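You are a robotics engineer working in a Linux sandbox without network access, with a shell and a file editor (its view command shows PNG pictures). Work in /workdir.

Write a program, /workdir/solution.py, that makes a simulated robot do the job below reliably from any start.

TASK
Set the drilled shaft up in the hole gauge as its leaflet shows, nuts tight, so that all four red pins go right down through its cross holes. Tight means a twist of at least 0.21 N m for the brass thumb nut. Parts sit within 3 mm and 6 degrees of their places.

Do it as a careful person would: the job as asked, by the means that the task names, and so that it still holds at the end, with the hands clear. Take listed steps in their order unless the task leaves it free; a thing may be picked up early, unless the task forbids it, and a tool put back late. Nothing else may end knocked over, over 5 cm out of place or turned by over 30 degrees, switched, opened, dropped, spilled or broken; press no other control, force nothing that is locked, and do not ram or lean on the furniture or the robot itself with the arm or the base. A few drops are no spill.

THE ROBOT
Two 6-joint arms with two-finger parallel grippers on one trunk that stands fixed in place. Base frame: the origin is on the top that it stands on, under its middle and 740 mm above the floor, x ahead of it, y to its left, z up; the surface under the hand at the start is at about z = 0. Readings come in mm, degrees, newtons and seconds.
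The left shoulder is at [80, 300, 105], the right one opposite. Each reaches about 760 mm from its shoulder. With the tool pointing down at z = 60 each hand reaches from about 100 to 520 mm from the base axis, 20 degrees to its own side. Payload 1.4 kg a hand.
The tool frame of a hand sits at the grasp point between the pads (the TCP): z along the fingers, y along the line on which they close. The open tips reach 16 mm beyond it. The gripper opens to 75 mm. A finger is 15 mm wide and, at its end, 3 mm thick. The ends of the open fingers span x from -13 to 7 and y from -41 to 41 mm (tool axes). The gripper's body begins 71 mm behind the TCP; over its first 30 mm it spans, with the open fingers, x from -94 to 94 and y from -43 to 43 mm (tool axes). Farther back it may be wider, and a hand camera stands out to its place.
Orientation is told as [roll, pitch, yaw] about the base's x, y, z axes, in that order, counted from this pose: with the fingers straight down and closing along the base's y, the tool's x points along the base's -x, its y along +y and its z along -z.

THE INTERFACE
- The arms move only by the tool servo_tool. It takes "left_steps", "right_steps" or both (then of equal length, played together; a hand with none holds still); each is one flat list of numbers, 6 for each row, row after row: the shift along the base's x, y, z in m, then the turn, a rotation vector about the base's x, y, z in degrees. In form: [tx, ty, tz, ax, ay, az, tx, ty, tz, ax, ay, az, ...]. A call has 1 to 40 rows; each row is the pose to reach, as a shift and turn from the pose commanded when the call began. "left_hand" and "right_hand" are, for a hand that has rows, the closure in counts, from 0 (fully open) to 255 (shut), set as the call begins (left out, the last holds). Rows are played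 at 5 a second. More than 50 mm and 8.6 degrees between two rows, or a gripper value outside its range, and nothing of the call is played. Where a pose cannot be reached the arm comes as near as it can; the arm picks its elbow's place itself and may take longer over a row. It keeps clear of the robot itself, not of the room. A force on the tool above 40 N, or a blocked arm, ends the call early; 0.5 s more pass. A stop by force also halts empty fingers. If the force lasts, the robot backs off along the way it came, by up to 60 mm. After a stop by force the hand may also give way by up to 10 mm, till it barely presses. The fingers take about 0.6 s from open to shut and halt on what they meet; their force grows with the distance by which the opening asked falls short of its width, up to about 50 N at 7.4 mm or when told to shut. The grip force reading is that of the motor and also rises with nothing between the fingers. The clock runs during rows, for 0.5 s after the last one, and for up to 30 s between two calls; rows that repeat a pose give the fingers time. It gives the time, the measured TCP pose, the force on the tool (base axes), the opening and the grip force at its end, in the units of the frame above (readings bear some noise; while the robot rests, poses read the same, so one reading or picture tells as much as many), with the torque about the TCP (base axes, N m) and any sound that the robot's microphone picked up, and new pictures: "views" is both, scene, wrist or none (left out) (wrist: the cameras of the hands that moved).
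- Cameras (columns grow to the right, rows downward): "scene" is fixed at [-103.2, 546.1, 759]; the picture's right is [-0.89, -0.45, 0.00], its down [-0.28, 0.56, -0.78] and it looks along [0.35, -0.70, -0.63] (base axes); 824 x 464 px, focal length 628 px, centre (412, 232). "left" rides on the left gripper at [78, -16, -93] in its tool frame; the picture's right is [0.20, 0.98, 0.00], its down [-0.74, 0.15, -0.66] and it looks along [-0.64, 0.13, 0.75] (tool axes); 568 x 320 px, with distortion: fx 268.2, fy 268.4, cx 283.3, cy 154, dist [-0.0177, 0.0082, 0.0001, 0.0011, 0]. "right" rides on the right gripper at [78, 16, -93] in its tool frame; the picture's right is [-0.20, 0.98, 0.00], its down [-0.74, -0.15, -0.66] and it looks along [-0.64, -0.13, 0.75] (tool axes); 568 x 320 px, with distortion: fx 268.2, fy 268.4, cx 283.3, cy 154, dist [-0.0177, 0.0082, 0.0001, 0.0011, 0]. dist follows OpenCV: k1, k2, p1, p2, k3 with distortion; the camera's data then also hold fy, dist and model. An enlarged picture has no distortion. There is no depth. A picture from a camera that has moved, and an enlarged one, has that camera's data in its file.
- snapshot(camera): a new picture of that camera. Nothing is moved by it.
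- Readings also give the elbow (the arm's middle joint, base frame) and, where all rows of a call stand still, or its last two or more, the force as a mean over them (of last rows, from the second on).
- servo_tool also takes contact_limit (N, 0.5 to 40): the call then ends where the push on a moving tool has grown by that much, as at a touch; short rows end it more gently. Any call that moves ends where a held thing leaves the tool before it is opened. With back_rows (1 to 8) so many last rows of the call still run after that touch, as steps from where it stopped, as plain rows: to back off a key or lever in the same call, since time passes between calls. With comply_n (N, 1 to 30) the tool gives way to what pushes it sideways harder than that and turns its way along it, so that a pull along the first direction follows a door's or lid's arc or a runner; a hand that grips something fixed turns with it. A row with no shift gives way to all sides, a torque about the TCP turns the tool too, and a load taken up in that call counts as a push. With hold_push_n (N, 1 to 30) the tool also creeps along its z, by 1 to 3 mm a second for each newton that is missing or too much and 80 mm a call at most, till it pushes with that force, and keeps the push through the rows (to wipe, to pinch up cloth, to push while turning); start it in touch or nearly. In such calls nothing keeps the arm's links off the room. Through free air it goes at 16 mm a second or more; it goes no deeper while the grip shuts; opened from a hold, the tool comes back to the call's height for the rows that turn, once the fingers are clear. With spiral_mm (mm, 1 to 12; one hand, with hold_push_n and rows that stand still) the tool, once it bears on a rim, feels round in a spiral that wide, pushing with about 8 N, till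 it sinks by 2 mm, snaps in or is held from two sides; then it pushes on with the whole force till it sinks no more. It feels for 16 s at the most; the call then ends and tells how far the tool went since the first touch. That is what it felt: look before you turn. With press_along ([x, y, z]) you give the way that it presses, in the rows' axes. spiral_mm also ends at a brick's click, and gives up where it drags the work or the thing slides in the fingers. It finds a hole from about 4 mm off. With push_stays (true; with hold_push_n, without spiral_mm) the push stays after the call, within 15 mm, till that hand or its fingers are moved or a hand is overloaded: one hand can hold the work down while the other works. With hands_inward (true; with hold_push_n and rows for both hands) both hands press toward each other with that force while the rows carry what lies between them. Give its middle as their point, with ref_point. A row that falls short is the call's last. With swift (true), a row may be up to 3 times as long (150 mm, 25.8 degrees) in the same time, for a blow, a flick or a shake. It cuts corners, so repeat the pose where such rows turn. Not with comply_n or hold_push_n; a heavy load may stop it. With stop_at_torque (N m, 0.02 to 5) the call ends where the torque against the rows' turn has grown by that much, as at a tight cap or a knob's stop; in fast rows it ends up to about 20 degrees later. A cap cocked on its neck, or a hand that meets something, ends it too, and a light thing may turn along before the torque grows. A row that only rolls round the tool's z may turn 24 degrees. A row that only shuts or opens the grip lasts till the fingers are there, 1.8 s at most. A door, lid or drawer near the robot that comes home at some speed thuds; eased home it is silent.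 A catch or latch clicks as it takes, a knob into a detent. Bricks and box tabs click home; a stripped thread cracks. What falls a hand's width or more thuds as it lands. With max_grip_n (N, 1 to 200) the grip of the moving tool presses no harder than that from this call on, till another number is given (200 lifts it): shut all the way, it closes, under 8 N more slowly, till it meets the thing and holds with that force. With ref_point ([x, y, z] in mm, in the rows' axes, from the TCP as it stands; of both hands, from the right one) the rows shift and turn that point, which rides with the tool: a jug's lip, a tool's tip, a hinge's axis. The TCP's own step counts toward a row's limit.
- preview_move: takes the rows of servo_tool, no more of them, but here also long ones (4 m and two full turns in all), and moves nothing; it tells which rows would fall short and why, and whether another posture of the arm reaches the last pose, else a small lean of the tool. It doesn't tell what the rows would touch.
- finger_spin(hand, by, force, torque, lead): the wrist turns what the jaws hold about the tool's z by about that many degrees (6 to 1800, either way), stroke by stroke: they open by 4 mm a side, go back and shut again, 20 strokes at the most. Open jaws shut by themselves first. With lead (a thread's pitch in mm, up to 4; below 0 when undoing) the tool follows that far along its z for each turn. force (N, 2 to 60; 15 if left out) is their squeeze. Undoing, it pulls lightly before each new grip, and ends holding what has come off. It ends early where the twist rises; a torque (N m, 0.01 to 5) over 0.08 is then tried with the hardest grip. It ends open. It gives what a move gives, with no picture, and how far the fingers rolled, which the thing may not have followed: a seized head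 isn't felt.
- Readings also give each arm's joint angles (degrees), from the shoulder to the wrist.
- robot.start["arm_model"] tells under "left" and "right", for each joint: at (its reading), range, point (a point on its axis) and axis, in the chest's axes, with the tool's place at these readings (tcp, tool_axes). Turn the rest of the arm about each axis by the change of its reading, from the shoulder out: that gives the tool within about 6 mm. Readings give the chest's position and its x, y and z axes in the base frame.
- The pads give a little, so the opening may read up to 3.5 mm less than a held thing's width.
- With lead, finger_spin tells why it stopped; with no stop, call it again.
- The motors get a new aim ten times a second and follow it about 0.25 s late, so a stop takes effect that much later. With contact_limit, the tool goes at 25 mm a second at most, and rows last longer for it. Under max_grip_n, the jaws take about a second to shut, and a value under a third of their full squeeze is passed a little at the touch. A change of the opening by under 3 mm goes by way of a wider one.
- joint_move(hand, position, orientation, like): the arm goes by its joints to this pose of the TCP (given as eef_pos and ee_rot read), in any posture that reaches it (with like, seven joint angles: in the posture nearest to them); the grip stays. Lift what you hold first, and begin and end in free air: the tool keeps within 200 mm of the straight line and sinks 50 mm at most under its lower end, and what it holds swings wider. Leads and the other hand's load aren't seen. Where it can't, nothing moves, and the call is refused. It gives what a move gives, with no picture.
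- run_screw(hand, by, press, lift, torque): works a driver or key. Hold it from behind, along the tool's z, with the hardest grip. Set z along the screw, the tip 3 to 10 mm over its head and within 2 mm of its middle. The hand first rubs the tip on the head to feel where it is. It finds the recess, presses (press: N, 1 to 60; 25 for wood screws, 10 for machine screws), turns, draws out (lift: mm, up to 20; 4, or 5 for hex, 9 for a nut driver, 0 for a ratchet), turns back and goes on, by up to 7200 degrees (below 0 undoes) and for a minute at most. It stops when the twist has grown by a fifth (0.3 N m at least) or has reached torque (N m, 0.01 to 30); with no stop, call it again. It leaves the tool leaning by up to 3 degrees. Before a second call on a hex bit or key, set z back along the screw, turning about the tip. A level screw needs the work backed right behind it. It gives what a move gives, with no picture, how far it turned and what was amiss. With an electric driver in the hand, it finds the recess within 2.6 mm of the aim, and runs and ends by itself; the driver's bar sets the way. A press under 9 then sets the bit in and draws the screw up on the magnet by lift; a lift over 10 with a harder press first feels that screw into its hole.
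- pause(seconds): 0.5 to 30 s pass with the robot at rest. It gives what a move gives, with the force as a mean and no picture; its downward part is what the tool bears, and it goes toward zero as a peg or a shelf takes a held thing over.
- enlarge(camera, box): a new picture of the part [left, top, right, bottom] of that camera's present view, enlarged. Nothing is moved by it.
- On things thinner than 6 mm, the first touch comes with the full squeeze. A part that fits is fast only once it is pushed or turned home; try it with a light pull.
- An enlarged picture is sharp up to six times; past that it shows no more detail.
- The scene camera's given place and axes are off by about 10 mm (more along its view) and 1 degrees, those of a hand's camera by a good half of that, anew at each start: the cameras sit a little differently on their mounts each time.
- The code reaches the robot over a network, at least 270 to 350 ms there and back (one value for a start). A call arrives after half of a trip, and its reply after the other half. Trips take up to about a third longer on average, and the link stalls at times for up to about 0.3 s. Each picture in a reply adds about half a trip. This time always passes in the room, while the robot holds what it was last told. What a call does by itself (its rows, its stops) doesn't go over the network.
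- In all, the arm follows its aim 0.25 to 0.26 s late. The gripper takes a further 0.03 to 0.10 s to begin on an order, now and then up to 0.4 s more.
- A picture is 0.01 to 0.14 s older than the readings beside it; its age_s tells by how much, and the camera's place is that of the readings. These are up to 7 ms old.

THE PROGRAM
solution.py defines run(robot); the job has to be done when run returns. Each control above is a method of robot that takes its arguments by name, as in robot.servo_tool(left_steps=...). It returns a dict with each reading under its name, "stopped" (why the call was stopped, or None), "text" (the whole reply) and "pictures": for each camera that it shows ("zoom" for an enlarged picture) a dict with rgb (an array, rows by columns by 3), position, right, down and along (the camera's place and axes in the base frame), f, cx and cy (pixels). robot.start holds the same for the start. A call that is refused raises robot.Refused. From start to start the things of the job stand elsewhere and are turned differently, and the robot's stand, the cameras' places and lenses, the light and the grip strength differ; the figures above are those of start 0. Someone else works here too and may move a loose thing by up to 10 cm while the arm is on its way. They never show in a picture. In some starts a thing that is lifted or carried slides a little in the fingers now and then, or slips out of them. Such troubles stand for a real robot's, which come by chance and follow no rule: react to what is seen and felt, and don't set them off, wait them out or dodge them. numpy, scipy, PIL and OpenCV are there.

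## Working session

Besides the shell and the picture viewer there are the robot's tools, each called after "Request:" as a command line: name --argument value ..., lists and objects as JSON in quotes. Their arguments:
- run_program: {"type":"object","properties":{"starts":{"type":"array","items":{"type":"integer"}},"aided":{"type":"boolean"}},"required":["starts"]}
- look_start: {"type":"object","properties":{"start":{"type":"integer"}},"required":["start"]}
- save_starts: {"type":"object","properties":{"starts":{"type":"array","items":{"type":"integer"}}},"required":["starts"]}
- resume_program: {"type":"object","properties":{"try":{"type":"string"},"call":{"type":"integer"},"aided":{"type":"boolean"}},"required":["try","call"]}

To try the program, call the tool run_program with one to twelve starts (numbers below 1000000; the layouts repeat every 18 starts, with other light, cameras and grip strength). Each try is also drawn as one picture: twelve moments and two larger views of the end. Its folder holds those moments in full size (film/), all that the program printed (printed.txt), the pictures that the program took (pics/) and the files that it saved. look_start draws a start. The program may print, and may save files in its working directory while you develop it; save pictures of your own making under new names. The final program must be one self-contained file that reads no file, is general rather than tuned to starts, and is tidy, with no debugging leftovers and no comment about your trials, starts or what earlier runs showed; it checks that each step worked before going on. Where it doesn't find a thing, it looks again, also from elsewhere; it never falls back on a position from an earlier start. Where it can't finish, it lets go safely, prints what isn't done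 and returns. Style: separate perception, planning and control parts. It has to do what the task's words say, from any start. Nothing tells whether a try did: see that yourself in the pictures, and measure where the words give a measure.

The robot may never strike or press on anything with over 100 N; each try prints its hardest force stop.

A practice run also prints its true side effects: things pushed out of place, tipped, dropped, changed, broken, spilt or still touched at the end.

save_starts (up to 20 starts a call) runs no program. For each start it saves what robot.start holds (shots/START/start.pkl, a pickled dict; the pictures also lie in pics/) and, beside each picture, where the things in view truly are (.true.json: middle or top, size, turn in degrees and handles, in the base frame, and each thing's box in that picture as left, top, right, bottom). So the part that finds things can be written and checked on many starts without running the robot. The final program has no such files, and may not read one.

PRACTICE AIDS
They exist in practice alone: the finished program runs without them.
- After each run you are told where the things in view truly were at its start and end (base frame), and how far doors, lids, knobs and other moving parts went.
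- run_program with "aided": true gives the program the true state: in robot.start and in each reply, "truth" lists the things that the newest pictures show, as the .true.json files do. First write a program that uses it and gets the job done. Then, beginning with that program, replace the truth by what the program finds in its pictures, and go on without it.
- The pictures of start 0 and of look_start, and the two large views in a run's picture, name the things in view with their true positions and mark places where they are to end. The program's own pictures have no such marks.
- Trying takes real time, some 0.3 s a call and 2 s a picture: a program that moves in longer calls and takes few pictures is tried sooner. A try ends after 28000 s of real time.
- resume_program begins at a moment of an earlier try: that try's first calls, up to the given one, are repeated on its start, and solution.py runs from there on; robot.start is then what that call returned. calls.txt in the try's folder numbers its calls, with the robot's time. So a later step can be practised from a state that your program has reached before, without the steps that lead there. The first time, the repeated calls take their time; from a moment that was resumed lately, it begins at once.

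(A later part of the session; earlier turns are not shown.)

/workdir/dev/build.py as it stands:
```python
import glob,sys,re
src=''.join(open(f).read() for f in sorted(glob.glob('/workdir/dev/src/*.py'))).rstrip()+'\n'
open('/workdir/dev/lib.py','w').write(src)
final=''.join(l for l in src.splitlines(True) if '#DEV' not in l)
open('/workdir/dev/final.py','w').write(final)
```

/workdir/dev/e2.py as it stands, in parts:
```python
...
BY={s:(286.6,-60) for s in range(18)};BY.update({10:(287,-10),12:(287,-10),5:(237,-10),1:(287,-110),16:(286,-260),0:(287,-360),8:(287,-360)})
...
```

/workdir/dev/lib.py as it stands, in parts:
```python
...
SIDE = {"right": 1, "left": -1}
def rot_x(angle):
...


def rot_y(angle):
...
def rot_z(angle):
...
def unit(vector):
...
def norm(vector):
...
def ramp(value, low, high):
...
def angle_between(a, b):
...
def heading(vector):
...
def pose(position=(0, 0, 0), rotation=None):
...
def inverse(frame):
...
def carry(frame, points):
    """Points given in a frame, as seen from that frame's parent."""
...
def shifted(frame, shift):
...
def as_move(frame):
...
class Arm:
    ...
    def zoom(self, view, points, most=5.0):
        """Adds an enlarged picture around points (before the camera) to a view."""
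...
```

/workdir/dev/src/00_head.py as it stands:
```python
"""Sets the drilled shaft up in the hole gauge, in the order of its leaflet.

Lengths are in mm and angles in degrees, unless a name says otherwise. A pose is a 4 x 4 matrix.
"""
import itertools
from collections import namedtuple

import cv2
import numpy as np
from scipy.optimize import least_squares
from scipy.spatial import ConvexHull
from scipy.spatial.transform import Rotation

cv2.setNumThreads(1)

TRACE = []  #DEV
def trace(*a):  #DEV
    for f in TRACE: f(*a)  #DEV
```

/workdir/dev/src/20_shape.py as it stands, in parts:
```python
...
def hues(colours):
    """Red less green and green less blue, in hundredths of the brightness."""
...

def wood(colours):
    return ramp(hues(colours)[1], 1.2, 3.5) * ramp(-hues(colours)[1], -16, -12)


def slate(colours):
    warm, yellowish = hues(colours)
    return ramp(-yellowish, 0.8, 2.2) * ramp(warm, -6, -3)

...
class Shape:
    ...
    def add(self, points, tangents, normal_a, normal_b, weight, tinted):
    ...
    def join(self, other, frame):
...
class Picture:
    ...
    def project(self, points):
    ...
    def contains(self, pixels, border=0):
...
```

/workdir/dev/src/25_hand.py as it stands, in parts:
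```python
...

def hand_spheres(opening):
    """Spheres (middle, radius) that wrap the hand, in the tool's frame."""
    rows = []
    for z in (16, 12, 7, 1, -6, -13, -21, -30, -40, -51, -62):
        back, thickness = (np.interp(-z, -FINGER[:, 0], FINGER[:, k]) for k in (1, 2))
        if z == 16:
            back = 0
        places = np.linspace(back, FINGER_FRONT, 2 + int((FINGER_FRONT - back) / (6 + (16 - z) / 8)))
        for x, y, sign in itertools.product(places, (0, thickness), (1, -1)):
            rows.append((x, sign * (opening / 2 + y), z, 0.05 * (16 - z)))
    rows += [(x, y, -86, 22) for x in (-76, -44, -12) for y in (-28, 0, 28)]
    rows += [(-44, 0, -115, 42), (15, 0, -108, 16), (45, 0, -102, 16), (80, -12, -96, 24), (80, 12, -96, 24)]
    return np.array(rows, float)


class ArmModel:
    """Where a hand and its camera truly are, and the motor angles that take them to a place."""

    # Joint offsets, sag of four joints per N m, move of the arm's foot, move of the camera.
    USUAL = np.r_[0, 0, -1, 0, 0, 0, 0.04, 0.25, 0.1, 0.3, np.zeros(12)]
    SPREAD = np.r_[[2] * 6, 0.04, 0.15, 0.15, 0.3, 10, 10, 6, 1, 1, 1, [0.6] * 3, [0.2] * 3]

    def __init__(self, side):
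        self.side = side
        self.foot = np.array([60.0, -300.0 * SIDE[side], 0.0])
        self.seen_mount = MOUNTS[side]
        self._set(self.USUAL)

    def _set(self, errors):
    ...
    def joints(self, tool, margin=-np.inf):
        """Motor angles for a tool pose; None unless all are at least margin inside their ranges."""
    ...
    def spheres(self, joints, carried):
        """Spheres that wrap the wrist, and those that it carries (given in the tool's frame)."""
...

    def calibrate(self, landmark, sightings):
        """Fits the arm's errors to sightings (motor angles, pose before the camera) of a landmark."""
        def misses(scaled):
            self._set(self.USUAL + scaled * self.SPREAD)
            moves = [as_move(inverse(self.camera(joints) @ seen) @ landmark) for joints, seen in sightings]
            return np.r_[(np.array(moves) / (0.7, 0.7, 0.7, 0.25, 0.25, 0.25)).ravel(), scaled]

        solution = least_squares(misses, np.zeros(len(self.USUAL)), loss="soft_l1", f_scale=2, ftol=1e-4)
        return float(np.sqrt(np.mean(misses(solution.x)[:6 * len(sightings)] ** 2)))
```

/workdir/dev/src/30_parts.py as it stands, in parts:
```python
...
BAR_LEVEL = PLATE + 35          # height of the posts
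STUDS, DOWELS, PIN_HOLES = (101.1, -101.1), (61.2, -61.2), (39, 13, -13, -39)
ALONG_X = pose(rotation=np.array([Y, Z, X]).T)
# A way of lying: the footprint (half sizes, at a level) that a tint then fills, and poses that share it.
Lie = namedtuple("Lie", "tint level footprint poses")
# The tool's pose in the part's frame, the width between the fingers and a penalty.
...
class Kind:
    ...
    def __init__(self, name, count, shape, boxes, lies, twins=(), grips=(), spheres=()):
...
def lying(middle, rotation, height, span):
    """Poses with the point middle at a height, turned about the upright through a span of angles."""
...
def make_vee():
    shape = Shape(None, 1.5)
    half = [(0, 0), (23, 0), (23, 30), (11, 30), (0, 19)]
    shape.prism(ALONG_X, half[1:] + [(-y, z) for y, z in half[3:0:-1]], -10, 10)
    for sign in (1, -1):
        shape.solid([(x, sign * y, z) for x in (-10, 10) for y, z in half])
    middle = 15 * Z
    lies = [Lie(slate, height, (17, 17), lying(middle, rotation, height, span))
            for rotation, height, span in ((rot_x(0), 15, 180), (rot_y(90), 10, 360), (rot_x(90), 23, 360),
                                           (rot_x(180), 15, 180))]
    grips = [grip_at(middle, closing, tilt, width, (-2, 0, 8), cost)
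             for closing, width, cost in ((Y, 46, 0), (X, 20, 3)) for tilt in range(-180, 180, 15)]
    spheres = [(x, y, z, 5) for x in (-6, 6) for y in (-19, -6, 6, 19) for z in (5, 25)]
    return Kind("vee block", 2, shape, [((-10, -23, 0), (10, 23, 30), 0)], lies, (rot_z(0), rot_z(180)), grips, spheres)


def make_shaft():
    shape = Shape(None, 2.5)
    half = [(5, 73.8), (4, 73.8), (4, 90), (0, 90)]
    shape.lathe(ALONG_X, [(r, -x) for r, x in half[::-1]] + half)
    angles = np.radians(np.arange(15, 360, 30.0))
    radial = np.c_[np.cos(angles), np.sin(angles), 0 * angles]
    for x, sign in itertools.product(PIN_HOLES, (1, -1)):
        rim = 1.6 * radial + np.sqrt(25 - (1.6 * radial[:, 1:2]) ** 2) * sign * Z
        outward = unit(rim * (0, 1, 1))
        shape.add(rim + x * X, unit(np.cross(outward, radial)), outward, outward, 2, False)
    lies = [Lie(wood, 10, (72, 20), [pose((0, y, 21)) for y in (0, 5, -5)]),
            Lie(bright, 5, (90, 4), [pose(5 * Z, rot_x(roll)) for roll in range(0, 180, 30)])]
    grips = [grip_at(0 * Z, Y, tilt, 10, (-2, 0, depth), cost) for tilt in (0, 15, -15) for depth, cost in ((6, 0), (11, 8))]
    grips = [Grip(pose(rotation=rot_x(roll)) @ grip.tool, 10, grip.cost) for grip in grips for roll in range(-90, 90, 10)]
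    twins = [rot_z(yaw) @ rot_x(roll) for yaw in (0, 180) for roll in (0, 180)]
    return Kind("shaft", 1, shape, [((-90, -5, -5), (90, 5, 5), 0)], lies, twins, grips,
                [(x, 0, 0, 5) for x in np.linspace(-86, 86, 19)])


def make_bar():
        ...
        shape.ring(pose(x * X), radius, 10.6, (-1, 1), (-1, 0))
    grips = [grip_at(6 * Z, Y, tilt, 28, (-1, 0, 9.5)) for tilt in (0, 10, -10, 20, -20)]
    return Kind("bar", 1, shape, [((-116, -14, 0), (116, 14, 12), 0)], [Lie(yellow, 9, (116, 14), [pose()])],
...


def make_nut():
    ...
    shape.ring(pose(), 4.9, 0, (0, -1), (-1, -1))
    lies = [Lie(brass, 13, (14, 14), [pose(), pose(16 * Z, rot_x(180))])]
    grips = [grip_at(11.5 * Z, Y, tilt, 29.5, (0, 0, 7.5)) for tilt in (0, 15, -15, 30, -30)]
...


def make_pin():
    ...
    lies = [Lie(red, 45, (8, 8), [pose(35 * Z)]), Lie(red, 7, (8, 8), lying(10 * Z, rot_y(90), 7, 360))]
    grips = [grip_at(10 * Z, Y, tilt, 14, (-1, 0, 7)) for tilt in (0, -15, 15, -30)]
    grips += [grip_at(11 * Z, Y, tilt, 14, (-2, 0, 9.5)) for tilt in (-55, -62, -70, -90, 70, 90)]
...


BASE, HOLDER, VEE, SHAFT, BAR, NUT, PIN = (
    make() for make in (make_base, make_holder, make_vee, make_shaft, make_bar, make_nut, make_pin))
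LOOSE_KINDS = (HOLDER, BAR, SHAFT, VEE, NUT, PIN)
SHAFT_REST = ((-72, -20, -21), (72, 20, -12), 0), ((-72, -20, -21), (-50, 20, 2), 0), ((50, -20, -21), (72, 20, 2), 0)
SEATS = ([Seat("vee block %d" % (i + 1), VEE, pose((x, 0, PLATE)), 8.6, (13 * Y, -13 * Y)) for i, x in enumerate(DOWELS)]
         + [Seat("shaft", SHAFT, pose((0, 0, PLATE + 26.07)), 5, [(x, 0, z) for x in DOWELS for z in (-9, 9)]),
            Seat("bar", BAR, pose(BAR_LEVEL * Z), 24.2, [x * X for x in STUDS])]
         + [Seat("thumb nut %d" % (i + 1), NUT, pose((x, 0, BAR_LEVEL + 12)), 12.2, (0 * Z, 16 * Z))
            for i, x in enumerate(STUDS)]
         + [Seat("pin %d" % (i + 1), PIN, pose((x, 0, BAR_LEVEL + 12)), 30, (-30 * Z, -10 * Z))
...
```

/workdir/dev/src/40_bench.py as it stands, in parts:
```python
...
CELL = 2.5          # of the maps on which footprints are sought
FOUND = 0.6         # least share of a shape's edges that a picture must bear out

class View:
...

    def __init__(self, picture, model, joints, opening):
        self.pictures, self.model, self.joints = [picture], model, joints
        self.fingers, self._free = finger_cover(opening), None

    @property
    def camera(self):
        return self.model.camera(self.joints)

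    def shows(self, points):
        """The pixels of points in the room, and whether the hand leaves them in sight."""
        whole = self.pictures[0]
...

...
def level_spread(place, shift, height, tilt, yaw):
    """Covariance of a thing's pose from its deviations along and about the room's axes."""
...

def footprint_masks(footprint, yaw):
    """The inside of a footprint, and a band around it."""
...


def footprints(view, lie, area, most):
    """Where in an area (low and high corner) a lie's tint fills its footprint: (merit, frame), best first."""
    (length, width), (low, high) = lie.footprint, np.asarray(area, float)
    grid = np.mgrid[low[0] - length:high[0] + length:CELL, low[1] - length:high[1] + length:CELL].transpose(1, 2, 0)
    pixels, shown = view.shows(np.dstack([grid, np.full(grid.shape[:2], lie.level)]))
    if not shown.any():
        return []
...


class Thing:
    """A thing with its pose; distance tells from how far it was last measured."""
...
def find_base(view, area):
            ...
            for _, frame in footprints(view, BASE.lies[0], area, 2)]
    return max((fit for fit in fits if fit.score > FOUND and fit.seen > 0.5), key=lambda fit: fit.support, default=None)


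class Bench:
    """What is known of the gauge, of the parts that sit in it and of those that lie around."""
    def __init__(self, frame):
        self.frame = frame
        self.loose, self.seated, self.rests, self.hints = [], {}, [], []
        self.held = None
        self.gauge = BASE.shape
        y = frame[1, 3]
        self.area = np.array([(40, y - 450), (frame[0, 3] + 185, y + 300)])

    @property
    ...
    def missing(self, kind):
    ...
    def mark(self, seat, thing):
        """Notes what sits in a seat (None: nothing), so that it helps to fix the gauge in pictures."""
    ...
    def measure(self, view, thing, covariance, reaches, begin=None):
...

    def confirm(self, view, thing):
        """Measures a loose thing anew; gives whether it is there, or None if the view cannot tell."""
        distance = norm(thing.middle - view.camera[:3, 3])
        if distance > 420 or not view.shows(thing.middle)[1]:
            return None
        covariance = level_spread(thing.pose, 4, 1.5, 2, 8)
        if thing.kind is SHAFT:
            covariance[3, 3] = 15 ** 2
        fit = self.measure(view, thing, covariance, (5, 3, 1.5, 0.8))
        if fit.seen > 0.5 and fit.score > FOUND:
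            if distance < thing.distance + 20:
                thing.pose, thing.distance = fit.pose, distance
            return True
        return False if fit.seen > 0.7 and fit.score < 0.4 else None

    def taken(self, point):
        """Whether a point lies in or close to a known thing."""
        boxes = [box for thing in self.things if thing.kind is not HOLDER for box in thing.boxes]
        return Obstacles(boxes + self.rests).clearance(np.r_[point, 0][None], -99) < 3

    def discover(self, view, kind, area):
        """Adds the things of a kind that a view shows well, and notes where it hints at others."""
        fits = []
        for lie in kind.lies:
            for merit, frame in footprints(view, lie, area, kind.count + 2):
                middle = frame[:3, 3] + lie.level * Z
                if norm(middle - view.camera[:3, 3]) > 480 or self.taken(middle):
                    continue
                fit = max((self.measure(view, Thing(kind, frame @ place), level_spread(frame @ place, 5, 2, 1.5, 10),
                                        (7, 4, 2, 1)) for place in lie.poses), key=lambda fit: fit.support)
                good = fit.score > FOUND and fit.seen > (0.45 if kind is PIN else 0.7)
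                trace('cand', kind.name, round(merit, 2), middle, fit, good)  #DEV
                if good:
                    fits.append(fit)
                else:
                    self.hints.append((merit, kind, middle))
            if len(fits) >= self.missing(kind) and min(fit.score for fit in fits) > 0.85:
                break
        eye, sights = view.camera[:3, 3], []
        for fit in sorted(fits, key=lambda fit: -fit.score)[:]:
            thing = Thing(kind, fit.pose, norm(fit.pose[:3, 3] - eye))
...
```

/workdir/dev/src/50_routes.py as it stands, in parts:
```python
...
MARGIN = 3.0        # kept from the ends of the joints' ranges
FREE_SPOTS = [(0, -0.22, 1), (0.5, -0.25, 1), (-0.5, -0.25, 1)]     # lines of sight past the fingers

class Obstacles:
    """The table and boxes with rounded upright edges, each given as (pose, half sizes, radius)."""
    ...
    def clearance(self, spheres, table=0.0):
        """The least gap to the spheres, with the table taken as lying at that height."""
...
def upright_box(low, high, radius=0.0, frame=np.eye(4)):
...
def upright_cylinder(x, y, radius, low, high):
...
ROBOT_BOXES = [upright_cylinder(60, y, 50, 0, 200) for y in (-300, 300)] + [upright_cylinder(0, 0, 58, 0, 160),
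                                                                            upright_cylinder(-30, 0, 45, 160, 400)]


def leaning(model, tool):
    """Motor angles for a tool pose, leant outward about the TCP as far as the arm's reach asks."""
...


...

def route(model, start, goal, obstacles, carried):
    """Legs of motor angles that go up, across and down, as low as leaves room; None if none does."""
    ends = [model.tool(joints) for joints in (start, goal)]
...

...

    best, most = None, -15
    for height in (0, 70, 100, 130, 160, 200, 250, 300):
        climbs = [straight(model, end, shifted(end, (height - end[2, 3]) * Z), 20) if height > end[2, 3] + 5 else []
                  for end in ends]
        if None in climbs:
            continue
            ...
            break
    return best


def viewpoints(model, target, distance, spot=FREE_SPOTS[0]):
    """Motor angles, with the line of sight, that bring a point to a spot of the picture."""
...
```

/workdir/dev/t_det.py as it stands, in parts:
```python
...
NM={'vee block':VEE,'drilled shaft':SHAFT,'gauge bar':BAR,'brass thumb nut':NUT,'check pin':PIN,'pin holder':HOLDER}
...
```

View /workdir/pics/a.png

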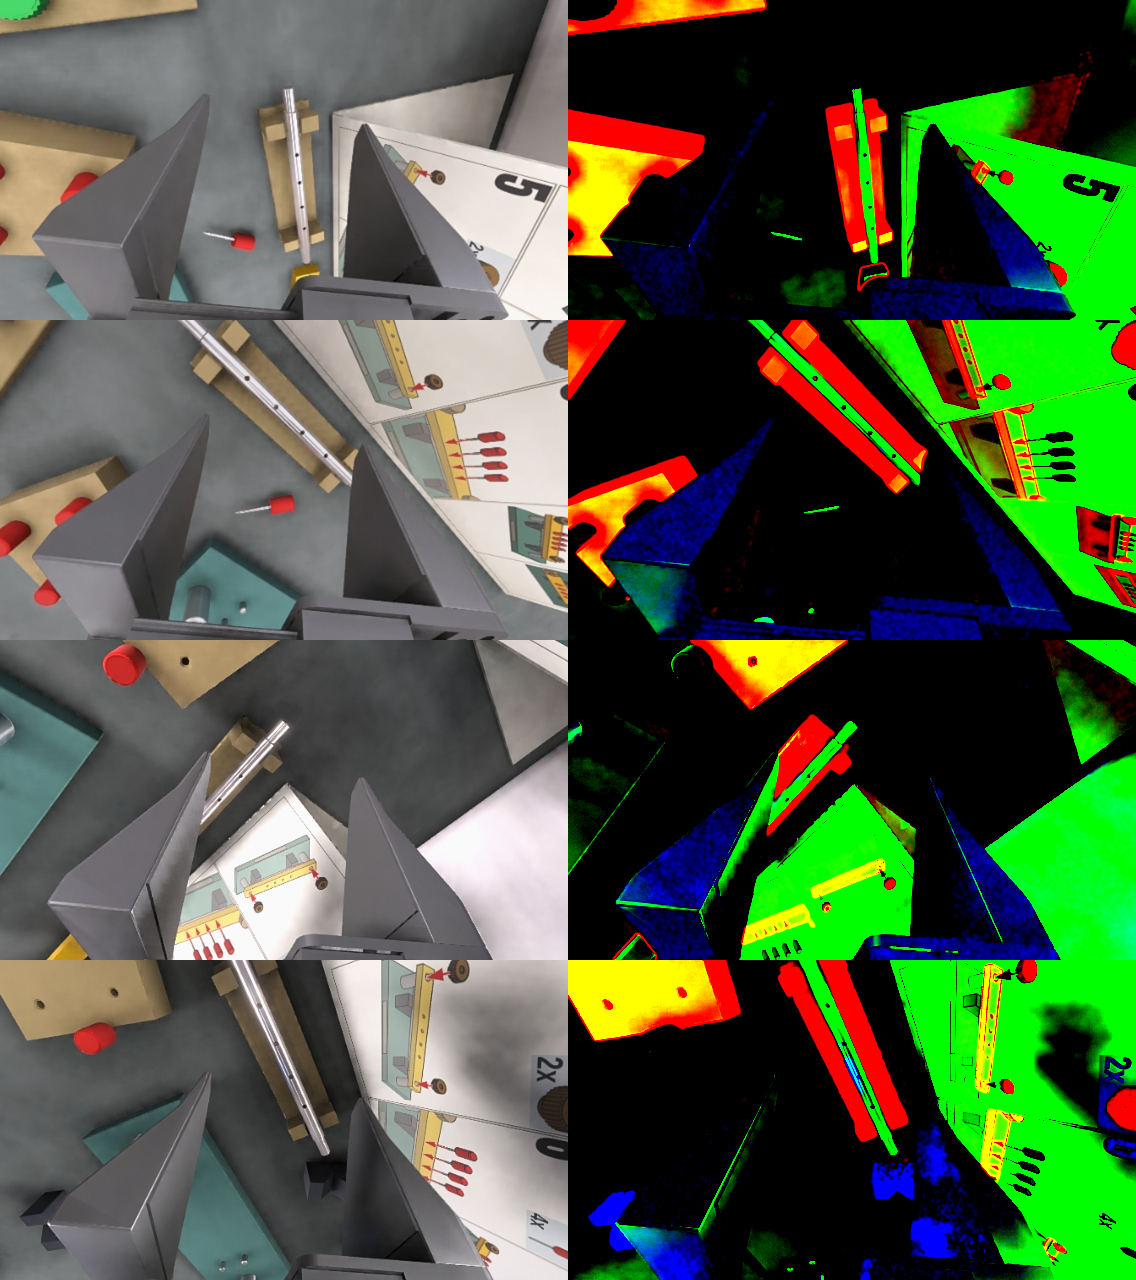

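```bash
cd /workdir/dev; python3 - <<'E'
p='src/20_shape.py';s=open(p).read()
s=s.replace('''def wood(colours):
    return ramp(hues(colours)[1], 1.2, 3.5) * ramp(-hues(colours)[1], -16, -12)
''','''def wood(colours):
    return ramp(hues(colours)[1], 1.2, 3.5)


def unwooden(colours):
    return 1 - wood(colours)
''')
open(p,'w').write(s)
p='src/30_parts.py';s=open(p).read()
s=s.replace('''Lie = namedtuple("Lie", "tint level footprint poses")''','''Lie = namedtuple("Lie", "tint level footprint poses fallen", defaults=[False])''')
s=s.replace("lying(middle, rotation, height, span))\n","lying(middle, rotation, height, span), rotation[2, 2] < 1)\n")
s=s.replace('''lies = [Lie(wood, 10, (72, 20), [pose((0, y, 21)) for y in (0, 5, -5)]),
            Lie(bright, 5, (90, 4), [pose(5 * Z, rot_x(roll)) for roll in range(0, 180, 30)])]''','''lies = [Lie(unwooden, 21, (68, 4.5), [pose((x, 0, 21)) for x in range(-21, 22, 7)]),
            Lie(bright, 5, (90, 4.5), [pose(5 * Z, rot_x(roll)) for roll in range(0, 180, 30)], True)]''')
s=s.replace("outward, outward, 2, False)","outward, outward, 3, False)")
s=s.replace("lies = [Lie(brass, 13, (14, 14), [pose(), pose(16 * Z, rot_x(180))])]","lies = [Lie(brass, 13, (14, 14), [pose()]), Lie(brass, 8, (14, 14), [pose(16 * Z, rot_x(180))], True)]")
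s=s.replace("PIN_HOLES = (101.1, -101.1), (61.2, -61.2), (39, 13, -13, -39)","PIN_HOLES = (101.1, -101.1), (61.2, -61.2), (13, -13, 39, -39)")
s=s.replace("(-1, 0, 9.5)) for tilt in (0, 10","(-1, 0, 10)) for tilt in (0, 10")
open(p,'w').write(s)

p='src/40_bench.py';s=open(p).read()
s=s.replace("FOUND = 0.6         # least share of a shape's edges that a picture must bear out","FOUND = 0.72        # least share of a shape's edges that a picture must bear out")
s=s.replace('''    def __init__(self, picture, model, joints, opening):
        self.pictures, self.model, self.joints = [picture], model, joints
''','''    def __init__(self, picture, model, joints, opening, enlarge):
        self.pictures, self.model, self.joints, self.enlarge = [picture], model, joints, enlarge
''')
s=s.replace('''    def shows(self, points):''','''    def zoom(self, points, border):
        """Adds an enlarged picture of points in the room, with a border around them, unless there is one."""
        whole, points = self.pictures[0], carry(inverse(self.camera), points)
        pixels, border = whole.project(points), border * whole.focal[0] / max(points[:, 2].mean(), 50)
        low, high = (np.clip(corner, 0, whole.size) for corner in (pixels.min(0) - border, pixels.max(0) + border))
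        share = max(((high - low) / whole.size).max(), 0.17)
        if share < 0.75 and not any(p.focal[0] * share > 0.7 * whole.focal[0] and p.contains(p.project(points), 8).all()
                                    for p in self.pictures):
            size = (share * whole.size).astype(int)
            corner = np.clip((low + high - size) / 2, 1, whole.size - size - 1).astype(int)
            self.pictures.append(self.enlarge(np.r_[corner, corner + size].tolist()))

    def shows(self, points):''')
s=s.replace('''    @property
    def boxes(self):''','''    @property
    def corners(self):
        return carry(self.pose, self.kind.shape.corners)

    @property
    def boxes(self):''')
s=s.replace("fit.score > FOUND and fit.seen > 0.5), key","fit.score > 0.6 and fit.seen > 0.5), key")
i=s.index("    def confirm(self")
s=s[:i]+'''    def confirm(self, view, thing):
        """Measures a loose thing anew; gives whether it is there, or None if the view cannot tell."""
        distance = norm(thing.middle - view.camera[:3, 3])
        if distance > 400 or not view.shows(thing.middle)[1]:
            return None
        covariance = level_spread(thing.pose, 4, 1.5, 2, 8)
        if thing.kind is SHAFT:
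            covariance[3, 3] = 15 ** 2
        fit = self.measure(view, thing, covariance, (5, 3, 1.5, 0.8))
        trace('confirm', thing.kind, view, fit, distance)  #DEV
        if fit.seen > 0.3 and fit.score > FOUND - 0.1:
            if distance < thing.distance + 20:
                thing.pose, thing.distance = fit.pose, distance
            return True
        return False if fit.seen > 0.6 and fit.score < 0.4 else None

    def taken(self, point):
        """Whether a point lies in or close to a known thing."""
        boxes = [box for thing in self.things if thing.kind is not HOLDER for box in thing.boxes]
        return Obstacles(boxes).clearance(np.r_[point, 0][None], -99) < 3

    def identify(self, view, kind, lie, frame):
        """The best fit among the poses that share a footprint."""
        things = [Thing(kind, frame @ place) for place in lie.poses]
        view.zoom(np.vstack([thing.corners for thing in things]), 5)
        spreads = [level_spread(thing.pose, 5, 2, 2, 10) for thing in things]
        rough = [self.measure(view, thing, covariance, (6, 3, 1.5)) for thing, covariance in zip(things, spreads)]
        best = int(np.argmax([fit.support for fit in rough]))
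        return self.measure(view, things[best], spreads[best], (2, 1, 0.6), rough[best].pose)

    def discover(self, view, kind, area):
        """Adds the things of a kind that a view shows well, and notes where it hints at others."""
        eye, fits, sights = view.camera[:3, 3], [], []
        for lie in kind.lies:
            if lie.fallen and kind not in self.upset:
                continue
            for merit, frame in footprints(view, lie, area, kind.count + 1):
                heart = frame[:3, 3] + lie.level * Z
                if self.taken(heart):
                    continue
                self.hints.append((merit, kind, heart))
                if norm(heart - eye) < 420 and merit > 0.3:
                    fits.append(self.identify(view, kind, lie, frame))
                    trace('cand', kind, view, fits[-1], merit)  #DEV
        for fit in sorted(fits, key=lambda fit: -fit.score):
            heart = carry(fit.pose, kind.heart)
            sight, distance = unit(heart - eye), norm(heart - eye)
            if (fit.score > FOUND and fit.seen > (0.45 if kind is PIN else 0.7) and self.missing(kind)
                    and all(norm(sight - other) * distance > 9 for other in sights)):
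                sights.append(sight)
                self.loose.append(Thing(kind, fit.pose, distance))
                if kind is SHAFT and heart[2] > 14:
                    level = pose((*heart[:2], 21), rot_z(heading(fit.pose[:3, 0])))
                    self.rest = [upright_box(*box, level) for box in SHAFT_REST]

    def review(self, view):
        """Checks the loose things in a view and looks in it for those that are missing."""
        for thing in list(self.loose):
            if self.confirm(view, thing) is False:
                self.lose(thing, thing.middle)
        for kind in LOOSE_KINDS:
            if self.missing(kind):
                self.discover(view, kind, self.area + [(-30, -100), (0, 100)] if kind in self.strayed else self.area)
        shown = view.shows(self.cells)[1]
        self.unseen *= np.where(shown, 0.1 + 0.9 * ramp(np.linalg.norm(self.cells - view.camera[:3, 3], axis=-1), 300, 480), 1)

    def lose(self, thing, point):
        """Gives up what is known of a thing, which is likely to be near a point."""
        self.loose = [other for other in self.loose if other is not thing]
        self.strayed.add(thing.kind)
        self.unseen = 0.2 * self.unseen + np.exp(-(np.linalg.norm(self.cells[..., :2] - point[:2], axis=-1) / 110) ** 2)
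        self.hints = []
'''
s=s.replace('''        self.loose, self.seated, self.rests, self.hints = [], {}, [], []
        self.held = None
        self.gauge = BASE.shape
        y = frame[1, 3]
        self.area = np.array([(40, y - 450), (frame[0, 3] + 185, y + 300)])
''','''        self.gauge, self.loose, self.seated, self.held = BASE.shape, [], {}, None
        self.rest, self.hints = [], []
        self.strayed, self.upset = set(), set()     # kinds that have been lost, and that may have toppled
        x, y = frame[:2, 3]
        self.area = np.array([(50, y - 430), (x + 180, y + 290)])
        self.cells = np.dstack([*np.mgrid[50:x + 180:20, y - 430:y + 290:20], np.zeros_like(np.mgrid[50:x + 180:20, y - 430:y + 290:20][0])])
        self.unseen = np.ones(self.cells.shape[:2])
''')
s=s.replace('''def footprint_masks(''','''def level_grid(low, high, step, level):
    x, y = np.mgrid[low[0]:high[0]:step, low[1]:high[1]:step]
    return np.dstack([x, y, np.full(x.shape, float(level))])


def footprint_masks(''')
s=s.replace("np.dstack([*np.mgrid[50:x + 180:20, y - 430:y + 290:20], np.zeros_like(np.mgrid[50:x + 180:20, y - 430:y + 290:20][0])])","level_grid(*self.area, 20, 10)")
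s=s.replace('''    grid = np.mgrid[low[0] - length:high[0] + length:CELL, low[1] - length:high[1] + length:CELL].transpose(1, 2, 0)
    pixels, shown = view.shows(np.dstack([grid, np.full(grid.shape[:2], lie.level)]))
''','''    grid = level_grid(low - length, high + length, CELL, lie.level)
    pixels, shown = view.shows(grid)
    grid = grid[..., :2]
''')
open(p,'w').write(s)

p='src/25_hand.py';s=open(p).read()
s=s.replace("0.04, 0.25, 0.1, 0.3, np.zeros(12)]","0.04, 0.25, 0.1, 0.3, 0, 0, 0, 0, -1, 0, np.zeros(6)]").replace("0.3, 10, 10, 6, 1, 1, 1,","0.3, 12, 12, 6, 1, 1, 1,")
i=s.index("    def calibrate(")
s=s[:i]+'''    def calibrate(self, landmark, sightings, movable):
        """Fits the arm's errors to sightings (motor angles, pose before the camera) of a landmark.

        Gives the landmark's pose, which may slide on the table if movable, and the misfit.
        """
        def moved(scaled):
            x, y, yaw = scaled[-3:] * (40, 40, 6) * movable
            return landmark @ pose((x, y, 0), rot_z(yaw))

        def misses(scaled):
            self._set(self.USUAL + scaled[:-3] * self.SPREAD)
            place = moved(scaled)
            moves = [as_move(inverse(self.camera(joints) @ seen) @ place) for joints, seen in sightings]
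            return np.r_[(np.array(moves) / (0.7, 0.7, 0.7, 0.25, 0.25, 0.25)).ravel(), scaled]

        scaled = np.zeros(len(self.USUAL) + 3)
        for loss in ("linear", "soft_l1"):
            scaled = least_squares(misses, scaled, loss=loss, f_scale=2, ftol=1e-3, max_nfev=15).x
        return moved(scaled), float(np.median(np.abs(misses(scaled)[:6 * len(sightings)])))
'''
s=s.replace("def hand_spheres(opening):","@functools.lru_cache(maxsize=None)\ndef hand_spheres(opening):")
open(p,'w').write(s)
p='src/00_head.py';s=open(p).read()
s=s.replace("import itertools\n","import functools\nimport itertools\n");open(p,'w').write(s)

p='src/50_routes.py';s=open(p).read()
s=s.replace('''def route(model, start, goal, obstacles, carried):
    """Legs of motor angles that go up, across and down, as low as leaves room; None if none does."""''','''def arch(model, start, goal, obstacles, carried):
    """The room to spare, and legs of motor angles that go up, across and down no higher than need be."""''')
s=s.replace("    best, most = None, -15\n","    best, most = [], -np.inf\n")
s=s.replace("        if None in climbs:","        if any(climb is None for climb in climbs):")
s=s.replace('''            break
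    return best

''','''            break
    return most, best


def route(model, start, goal, obstacles, carried):
    """Legs of motor angles to a goal, by way of a drawn-in posture if need be; None if there is no room."""
    ways = [arch(model, start, goal, obstacles, carried)]
    for share in (0.5, 0, 1):
        if max(spare for spare, _ in ways) > -6:
            break
        hub = np.r_[start[0] + share * (goal[0] - start[0]), HUB]
        (first, there), (second, on) = (arch(model, a, b, obstacles, carried) for a, b in ((start, hub), (hub, goal)))
        ways.append((min(first, second), there + on))
    spare, legs = max(ways, key=lambda way: way[0])
    trace('route', spare, len(ways))  #DEV
    return legs if spare > -20 else None

''')
s=s.replace("FREE_SPOTS = [","HUB = np.array([-5.0, 100, 70, 90, 0])      # the arm drawn in and high, whatever the first joint's angle\nPARK = np.r_[-35, HUB]\nFREE_SPOTS = [")
s=s.replace('''def leaning(model, tool):''','''def room_boxes(frame):
    """What is kept clear of around the gauge: the leaflets behind it and the other kit to its left."""
    return ROBOT_BOXES + [upright_box((-900, 0, 0), (300, 30, 330), 0, frame @ pose(186 * Y, rot_x(-25))),
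                          upright_box((-900, -130, 0), (-294, 130, 40), 0, frame),
                          upright_box((-340, 75, 0), (-302, 115, 100), 0, frame),
                          upright_box((-900, -130, 0), (-400, 130, 145), 0, frame)]


def obstacles_of(bench, without=None):
    """The known things; as long as some are missing, also a layer in which they may stand."""
    boxes = room_boxes(bench.frame) + bench.rest + [box for thing in bench.things if thing is not without for box in thing.boxes]
    if any(bench.missing(kind) for kind in LOOSE_KINDS):
        boxes.append(UNKNOWN_LAYER)
    return Obstacles(boxes)


def leaning(model, tool):''')
s=s.replace("upright_cylinder(-30, 0, 45, 160, 400)]\n","upright_cylinder(-30, 0, 45, 160, 400)]\nUNKNOWN_LAYER = upright_box((60, -900, 0), (480, 900, 60))\n")
s+='''

def next_look(bench, aimed, foot):
    """The point to look at next for what is missing; aimed lists the points looked at so far."""
    def fresh(points):
        return 0.4 ** sum(np.linalg.norm((points - point)[..., :2], axis=-1) < 35 for point in aimed)

    def handy(points):
        return np.where(np.linalg.norm((points - foot)[..., :2], axis=-1) < 400, 1, 0.5)

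    worth = cv2.GaussianBlur(bench.unseen, (0, 0), 3.5, borderType=cv2.BORDER_CONSTANT) * fresh(bench.cells) * handy(bench.cells)
    choices = [(worth.max(), bench.cells.reshape(-1, 3)[worth.argmax()])]
    choices += [(merit * fresh(point) * handy(point), point) for merit, kind, point in bench.hints
                if bench.missing(kind) and not bench.taken(point)]
    return max(choices, key=lambda choice: choice[0])[1]
'''
open(p,'w').write(s)
E
cat > src/55_plan.py <<'E'


# ======================================================================================
# Planning: which hand takes which part by which grip
# ======================================================================================

STAND_OFF = 45.0        # the hand comes and goes along its fingers from this far
HOVER = 5.0             # gap under a part while it is lined up with its seat
RELAY_COST = 45.0

# A way to hold a part at one place: its awkwardness, the part's pose and how wide the fingers may open.
Hold = namedtuple("Hold", "cost pose opening")
# One carry of a thing; seat is None where it is only set down to be gripped anew.
Move = namedtuple("Move", "cost side thing grip take put seat")


def rate_hold(model, place, grip, obstacles, rise):
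    """The Hold of a part at a place, from which it can go straight up by rise; None if there is none."""
    tool = place @ grip.tool
    if tool[2, 2] > -0.3 or abs(tool[2, 1]) > 0.72:
        return None
    postures = [model.joints(frame, MARGIN) for frame in (tool, shifted(tool, rise * Z))]
    if any(joints is None for joints in postures):
        return None
    way = [postures[0]] + [leaning(model, tool @ pose(-back * Z)) for back in (12, 26, STAND_OFF)]
    if any(joints is None for joints in way):
        return None
    strain = (0.25 * angle_between(tool[:3, 2], -Z) + 30 * abs(tool[2, 1]) + 0.1 * abs(postures[0][5])
              + 0.15 * abs(postures[0][4] - 90) + max(0, 15 - min(map(joint_margin, postures))))
    holds = []
    for gap in (10, 6, 3.5):
        hand = hand_spheres(grip.width + 2 * gap)
        room = min(obstacles.clearance(model.spheres(joints, hand), -8.5) for joints in way)
        if room > 1 and model.spheres(way[0], hand)[:, 2].min() > -0.5:
            holds.append(Hold(strain + 1.5 * (10 - gap) + 3 * max(0, 8 - room), place, grip.width + 2 * gap))
        if room > 8:
            break
    return min(holds, key=lambda hold: hold.cost, default=None)


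def holds_at(models, kind, places, obstacles, rise, keys=None):
    """The best Hold at any of some places, for each (side, number of a grip) that has one."""
    best = {}
    for side, number in itertools.product(models, range(len(kind.grips))) if keys is None else keys:
        holds = [rate_hold(models[side], place @ twin, kind.grips[number], obstacles, rise)
                 for place in places for twin in kind.twins]
        if any(holds):
            best[side, number] = min(filter(None, holds), key=lambda hold: hold.cost)
    return best


def seat_holds(models, bench, seat):
    """The Holds in which a part can be brought into a seat."""
    grips, place = seat.kind.grips, bench.frame @ seat.pose
    keys = [(side, number) for side in models for number, grip in enumerate(grips)
            if seat.kind is not NUT or grip.tool[2, 2] < -0.999]
    obstacles, holds = obstacles_of(bench), {}
    for short in (8, 4, 0) if seat.kind is PIN else (0,):
        found = holds_at(models, seat.kind, [shifted(place, short * Z)], obstacles, seat.entry + HOVER - short, keys)
        for key, hold in found.items():
            if key not in holds or hold.cost + 2 * short < holds[key].cost:
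                holds[key] = hold._replace(cost=hold.cost + 2 * short)
    return holds


def lift_height(thing):
    """How far a thing must go straight up to be free of what it stands in."""
    return 36 if thing.kind is PIN and thing.pose[2, 2] > 0.9 else 12


def best_move(thing, takes, puts, seat):
    moves = [Move(takes[key].cost + puts[key].cost + thing.kind.grips[key[1]].cost, key[0], thing,
                  thing.kind.grips[key[1]], takes[key], puts[key], seat) for key in takes if key in puts]
    return min(moves, key=lambda move: move.cost, default=None)


def free_spots(bench, thing, feet):
    """Points of the table with room for a thing, well within reach of some arms' feet; the best first."""
    obstacles = obstacles_of(bench, thing)
    points = level_grid(*bench.area, 25, 5).reshape(-1, 3)
    radius = min(thing.kind.size, 40)
    costs = np.array([max(abs(norm((point - foot)[:2]) - 280) for foot in feet) + 0.1 * norm(point - thing.middle)
                      - 4 * obstacles.clearance(np.r_[point, radius + 15][None], -99) for point in points])
    spots = []
    for point in points[np.argsort(costs)]:
        if all(norm(point - spot) > 60 for spot in spots) and obstacles.clearance(np.r_[point, radius][None], -99) > 8:
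            spots.append(point * (1, 1, 0))
    return spots


def table_poses(kind, spot):
    """The ways in which a part can be left on the table at a spot."""
    if kind is VEE:
        return [pose(spot) @ place for lie in kind.lies[:3] for place in lie.poses]
    if kind is PIN:
        return [pose(spot) @ place for place in kind.lies[1].poses]
    if kind is NUT:
        return [pose(spot)]
    return [pose(spot + (5 * Z if kind is SHAFT else 0), rot_z(yaw)) for yaw in range(0, 180, 30)]


def plan_relay(models, bench, thing, takes, puts):
    """The first of two moves that bring a thing to its seat by way of the table, with the cost of both."""
    obstacles, relays = obstacles_of(bench, thing), []
    sides = {min(holds, key=lambda key: holds[key].cost)[0] for holds in (takes, puts)}
    for tried, spot in enumerate(free_spots(bench, thing, [models[side].foot for side in sides])[:10]):
        if relays and tried >= 3:
            break
        for place in table_poses(thing.kind, spot):
            if obstacles.clearance(np.c_[carry(place, thing.kind.spheres[:, :3]), thing.kind.spheres[:, 3]], -99) < 8:
                continue
            first = best_move(thing, takes, holds_at(models, thing.kind, [place], obstacles, 12, takes), None)
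            second = first and best_move(thing, holds_at(models, thing.kind, [place], obstacles, 12, puts), puts, None)
            if second:
                relays.append(first._replace(cost=first.cost + second.cost + RELAY_COST))
    return min(relays, key=lambda move: move.cost, default=None)


def plan_move(models, bench, seat, things):
    """The best next move toward filling a seat with one of some things; None if there is none."""
    puts = seat_holds(models, bench, seat)
    takes = [holds_at(models, thing.kind, [thing.pose], obstacles_of(bench, thing), lift_height(thing)) for thing in things]
    moves = [best_move(thing, holds, puts, seat) for thing, holds in zip(things, takes)]
    if puts and not any(move and move.cost < 110 for move in moves):
        moves += [plan_relay(models, bench, thing, holds, puts) for thing, holds in zip(things, takes) if holds]
    return min(filter(None, moves), key=lambda move: move.cost, default=None)
E
cat > t_plan.py <<'E'
from t_det import *
from e2 import BY
def world(s):
    b=Bench(pose((*BY[s],0),rot_z(-90)));rng=np.random.default_rng(s)
    for t in truth.things(s):
        k=NM.get(t['name']);c=np.array(t['centre'])
        if k is None: continue
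        if k is PIN:
            P=pose(c,rot_z(rng.uniform(0,360))@rot_y(90))@pose(5*Z) if t['tilt']>45 else pose(c+5*Z)
        elif k is SHAFT:
            P=pose(c,rot_z(t['yaw']));b.rest=[upright_box(*x,P) for x in SHAFT_REST]
        else: P=pose(c*(1,1,0),rot_z(t['yaw']))
        b.loose.append(Thing(k,P))
    if b.missing(HOLDER):
        up=[t.pose[:3,3] for t in b.loose if t.kind is PIN and t.pose[2,2]>.9]
        b.loose.append(Thing(HOLDER,pose(np.mean(up,0)*(1,1,0) if up else (300,BY[s][1]+200,0))))
    while b.missing(PIN): b.loose.append(Thing(PIN,pose((120+40*b.missing(PIN),BY[s][1]+250,7),rot_z(rng.uniform(0,360))@rot_y(90))))
    return b
if __name__=='__main__':
  for s in map(int,sys.argv[1:]):
    b=world(s);M={h:ArmModel(h) for h in SIDE if h=='right' or BY[s][1]>-200};t0=time.time();out=[]
    for seat in SEATS:
        for k in range(3):
            m=plan_move(M,b,seat,[t for t in b.loose if t.kind is seat.kind])
            if m is None: out.append(seat.name[:3]+' NONE');break
            tl=lambda h:angle_between((h.pose@m.grip.tool)[:3,2],-Z)
            out.append('%s%s %s c%.0f t%.0f>%.0f'%(seat.name[:1],'' if m.seat else '(relay %.0f,%.0f)'%tuple(m.put.pose[:2,3]),m.side[0],m.cost,tl(m.take),tl(m.put))+('+%.0f'%(m.put.pose[2,3]-seat.pose[2,3]) if m.seat and seat.kind is PIN else ''))
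            m.thing.pose=m.put.pose
            if m.seat: m.thing.pose=b.frame@seat.pose;b.loose.remove(m.thing);b.mark(seat,m.thing);break
    print(s,'%.0fs'%(time.time()-t0),' | '.join(out),flush=True)
E
python3 build.py; timeout 500 python3 t_plan.py 0 3 5 & timeout 500 python3 t_plan.py 12 16 1; wait
```

```text
0 15s v r c15 t0>0 | v r c21 t0>0 | s r c26 t0>0 | b r c13 t0>0 | t r c4 t0>0 | t r c13 t0>0 | p r c58 t15>15+4 | p(relay 145,-556) r c113 t0>0 | p r c61 t20>70+4 | pin NONE | pin NONE
12 28s v r c11 t0>0 | v l c10 t0>0 | s l c21 t0>0 | b r c14 t0>0 | t r c4 t0>0 | t r c33 t0>0 | p l c62 t15>15+4 | p l c63 t15>15+4 | p(relay 125,-75) l c100 t0>0 | p r c49 t20>70+8 | p(relay 120,94) l c113 t0>0 | p l c47 t28>62+8
16 9s v r c11 t0>0 | v r c15 t0>0 | s r c24 t0>0 | b r c14 t0>0 | t r c5 t0>0 | t r c5 t0>0 | p r c74 t35>55+8 | pin NONE | pin NONE | pin NONE
3 23s v r c18 t0>0 | v r c33 t15>15 | s l c27 t0>0 | b r c12 t0>0 | t r c4 t0>0 | t r c16 t0>0 | p l c52 t20>70+8 | p r c58 t15>15+0 | p l c85 t15>15+0 | p(relay 185,110) l c108 t0>0 | p l c53 t28>62+8
5 22s v r c11 t0>0 | v r c12 t0>0 | s l c21 t0>0 | b r c40 t0>0 | t r c3 t0>0 | t l c19 t0>0 | p l c39 t28>62+8 | p l c64 t15>15+4 | p(relay 109,-85) l c115 t0>0 | p r c54 t28>62+8 | pin NONE
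1 33s v r c15 t0>0 | v l c13 t0>0 | s r c35 t15>15 | b r c12 t0>0 | t r c5 t0>0 | t r c10 t0>0 | p r c65 t15>15+4 | p l c72 t15>15+4 | p(relay 70,-124) l c104 t0>0 | p r c50 t28>62+8 | p(relay 155,-31) r c111 t0>0 | p l c56 t20>70+8
```

```bash
cd /workdir/dev; sed -i 's/14, (-1, 0, 7)) for tilt in (0, -15, 15, -30)/14, (-1, 0, 9)) for tilt in (0, -15, 15, -30)/' src/30_parts.py; python3 build.py; cat > t_p2.py <<'E'
from t_plan import *
for s in (16,5,3,12):
    b=world(s);M={h:ArmModel(h) for h in SIDE if h=='right' or BY[s][1]>-200}
    pins=[t for t in b.loose if t.kind is PIN]
    for t in pins: print(' take',t.pose[:3,3].round(),{(k[0][0],k[1]):round(h.cost) for k,h in holds_at(M,PIN,[t.pose],obstacles_of(b,t),12).items()})
    for seat in SEATS:
        if seat.kind is PIN: print(s,seat.name,{(k[0][0],k[1]):(round(h.cost),round(h.pose[2,3]-seat.pose[2,3]),round(heading(h.pose[:3,0])-heading(b.frame[:3,0]))%360,h.opening) for k,h in seat_holds(M,b,seat).items() if k[1] in(0,4,5,6)})
        t=[t for t in b.loose if t.kind is seat.kind][0];t.pose=b.frame@seat.pose;b.loose.remove(t);b.mark(seat,t)
E
python3 t_p2.py
```

```text
 take [  98. -171.    7.] {('r', 4): 37, ('r', 5): 35, ('r', 6): 34, ('r', 7): 37, ('r', 9): 4}
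 take [144.  -2.   7.] {}
 take [382. -75.   7.] {}
 take [160. -10.   7.] {}
16 pin 1 {('r', 0): (12, 4, 90, 34), ('r', 4): (37, 8, 75, 34), ('r', 5): (45, 8, 60, 34), ('r', 6): (49, 8, 60, 34)}
16 pin 2 {('r', 0): (16, 4, 150, 34), ('r', 4): (49, 4, 45, 34), ('r', 5): (55, 4, 75, 21.0), ('r', 6): (62, 4, 60, 21.0)}
16 pin 3 {('r', 0): (17, 4, 30, 34), ('r', 4): (47, 4, 135, 34), ('r', 5): (50, 4, 135, 34)}
16 pin 4 {('r', 0): (15, 4, 150, 34), ('r', 4): (50, 4, 45, 34), ('r', 5): (57, 4, 75, 21.0), ('r', 6): (60, 4, 75, 21.0)}
 take [100. 171.   7.] {('l', 4): 11, ('l', 5): 7, ('l', 6): 5}
 take [239. 168.  35.] {('r', 1): 25, ('r', 2): 32, ('l', 0): 16, ('l', 1): 24, ('l', 2): 19}
 take [302. 140.   7.] {('l', 6): 29, ('l', 7): 9}
 take [311. 233.   7.] {}
5 pin 1 {('r', 0): (17, 4, 150, 34), ('r', 4): (31, 8, 150, 34), ('r', 5): (32, 8, 150, 34), ('r', 6): (42, 8, 120, 34), ('l', 0): (21, 4, 0, 34), ('l', 4): (30, 8, 30, 34), ('l', 5): (32, 8, 30, 34), ('l', 6): (38, 8, 45, 34)}
5 pin 2 {('r', 0): (19, 4, 150, 34), ('l', 0): (19, 4, 0, 34), ('l', 4): (30, 8, 30, 34), ('l', 5): (32, 8, 30, 34), ('l', 6): (39, 4, 45, 34)}
5 pin 3 {('r', 0): (16, 4, 180, 34), ('r', 4): (31, 8, 150, 34), ('r', 5): (33, 8, 150, 34), ('r', 6): (43, 0, 180, 34), ('l', 0): (27, 4, 330, 34), ('l', 4): (67, 4, 105, 21.0)}
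5 pin 4 {('r', 0): (22, 4, 180, 34), ('r', 4): (64, 4, 75, 21.0), ('l', 0): (17, 4, 0, 34), ('l', 4): (31, 8, 30, 34), ('l', 5): (33, 8, 30, 34), ('l', 6): (53, 4, 60, 21.0)}
 take [138. 101.   7.] {('r', 7): 4, ('l', 5): 23, ('l', 6): 15, ('l', 7): 9, ('l', 9): 7}
 take [169. 193.   7.] {('l', 9): 4}
 take [322. 125.  35.] {('r', 1): 21, ('r', 2): 35, ('r', 3): 27, ('l', 0): 15, ('l', 1): 24, ('l', 2): 24, ('l', 3): 54}
 take [351. 185.  35.] {('l', 0): 16, ('l', 1): 25, ('l', 2): 25}
3 pin 1 {('r', 0): (16, 4, 135, 34), ('r', 4): (30, 8, 135, 34), ('r', 5): (32, 8, 135, 34), ('r', 6): (43, 8, 105, 34), ('l', 0): (34, 4, 150, 34), ('l', 4): (30, 8, 30, 34), ('l', 5): (32, 8, 30, 34), ('l', 6): (37, 8, 45, 34)}
3 pin 2 {('r', 0): (19, 4, 180, 34), ('r', 4): (56, 4, 90, 21.0), ('r', 5): (59, 4, 90, 21.0), ('r', 6): (62, 4, 90, 21.0), ('l', 0): (30, 4, 150, 34), ('l', 4): (31, 8, 30, 34), ('l', 5): (32, 8, 30, 34), ('l', 6): (38, 4, 45, 34)}
3 pin 3 {('r', 0): (16, 4, 180, 34), ('r', 4): (33, 4, 135, 34), ('r', 5): (35, 4, 135, 34), ('r', 6): (45, 8, 165, 34), ('l', 4): (58, 4, 90, 21.0), ('l', 5): (61, 4, 90, 21.0), ('l', 6): (64, 4, 90, 21.0)}
3 pin 4 {('r', 0): (21, 4, 180, 34), ('r', 4): (57, 4, 90, 21.0), ('r', 5): (59, 4, 90, 21.0), ('r', 6): (64, 4, 105, 21.0), ('l', 0): (28, 4, 150, 34), ('l', 4): (31, 8, 30, 34), ('l', 5): (33, 8, 30, 34), ('l', 6): (40, 8, 30, 34)}
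 take [161. 232.   7.] {('l', 9): 5}
 take [307. 194.  35.] {('l', 0): 16, ('l', 1): 25, ('l', 2): 23}
 take [352. 238.  35.] {('l', 0): 15, ('l', 1): 24, ('l', 2): 24}
 take [364. 154.   7.] {('l', 7): 19}
12 pin 1 {('r', 0): (20, 4, 135, 34), ('r', 4): (31, 8, 135, 34), ('r', 5): (33, 8, 135, 34), ('r', 6): (35, 8, 135, 34), ('l', 0): (28, 4, 120, 34), ('l', 4): (31, 8, 30, 34), ('l', 5): (33, 8, 30, 34), ('l', 6): (36, 8, 45, 34)}
12 pin 2 {('r', 0): (23, 4, 180, 34), ('r', 4): (57, 4, 90, 21.0), ('r', 5): (60, 4, 90, 21.0), ('r', 6): (64, 4, 105, 21.0), ('l', 0): (23, 4, 0, 34), ('l', 4): (32, 8, 30, 34), ('l', 5): (34, 8, 30, 34), ('l', 6): (37, 4, 45, 34)}
12 pin 3 {('r', 0): (18, 4, 180, 34), ('r', 4): (33, 4, 135, 34), ('r', 5): (34, 4, 135, 34), ('r', 6): (43, 8, 165, 34), ('l', 0): (48, 4, 150, 34), ('l', 4): (57, 4, 90, 21.0), ('l', 5): (60, 4, 90, 21.0), ('l', 6): (63, 4, 90, 21.0)}
12 pin 4 {('r', 0): (29, 4, 210, 34), ('r', 4): (57, 4, 90, 21.0), ('r', 5): (60, 4, 90, 21.0), ('r', 6): (63, 4, 90, 21.0), ('l', 0): (20, 4, 0, 34), ('l', 4): (33, 8, 30, 34), ('l', 5): (34, 8, 30, 34), ('l', 6): (41, 8, 30, 34)}
```

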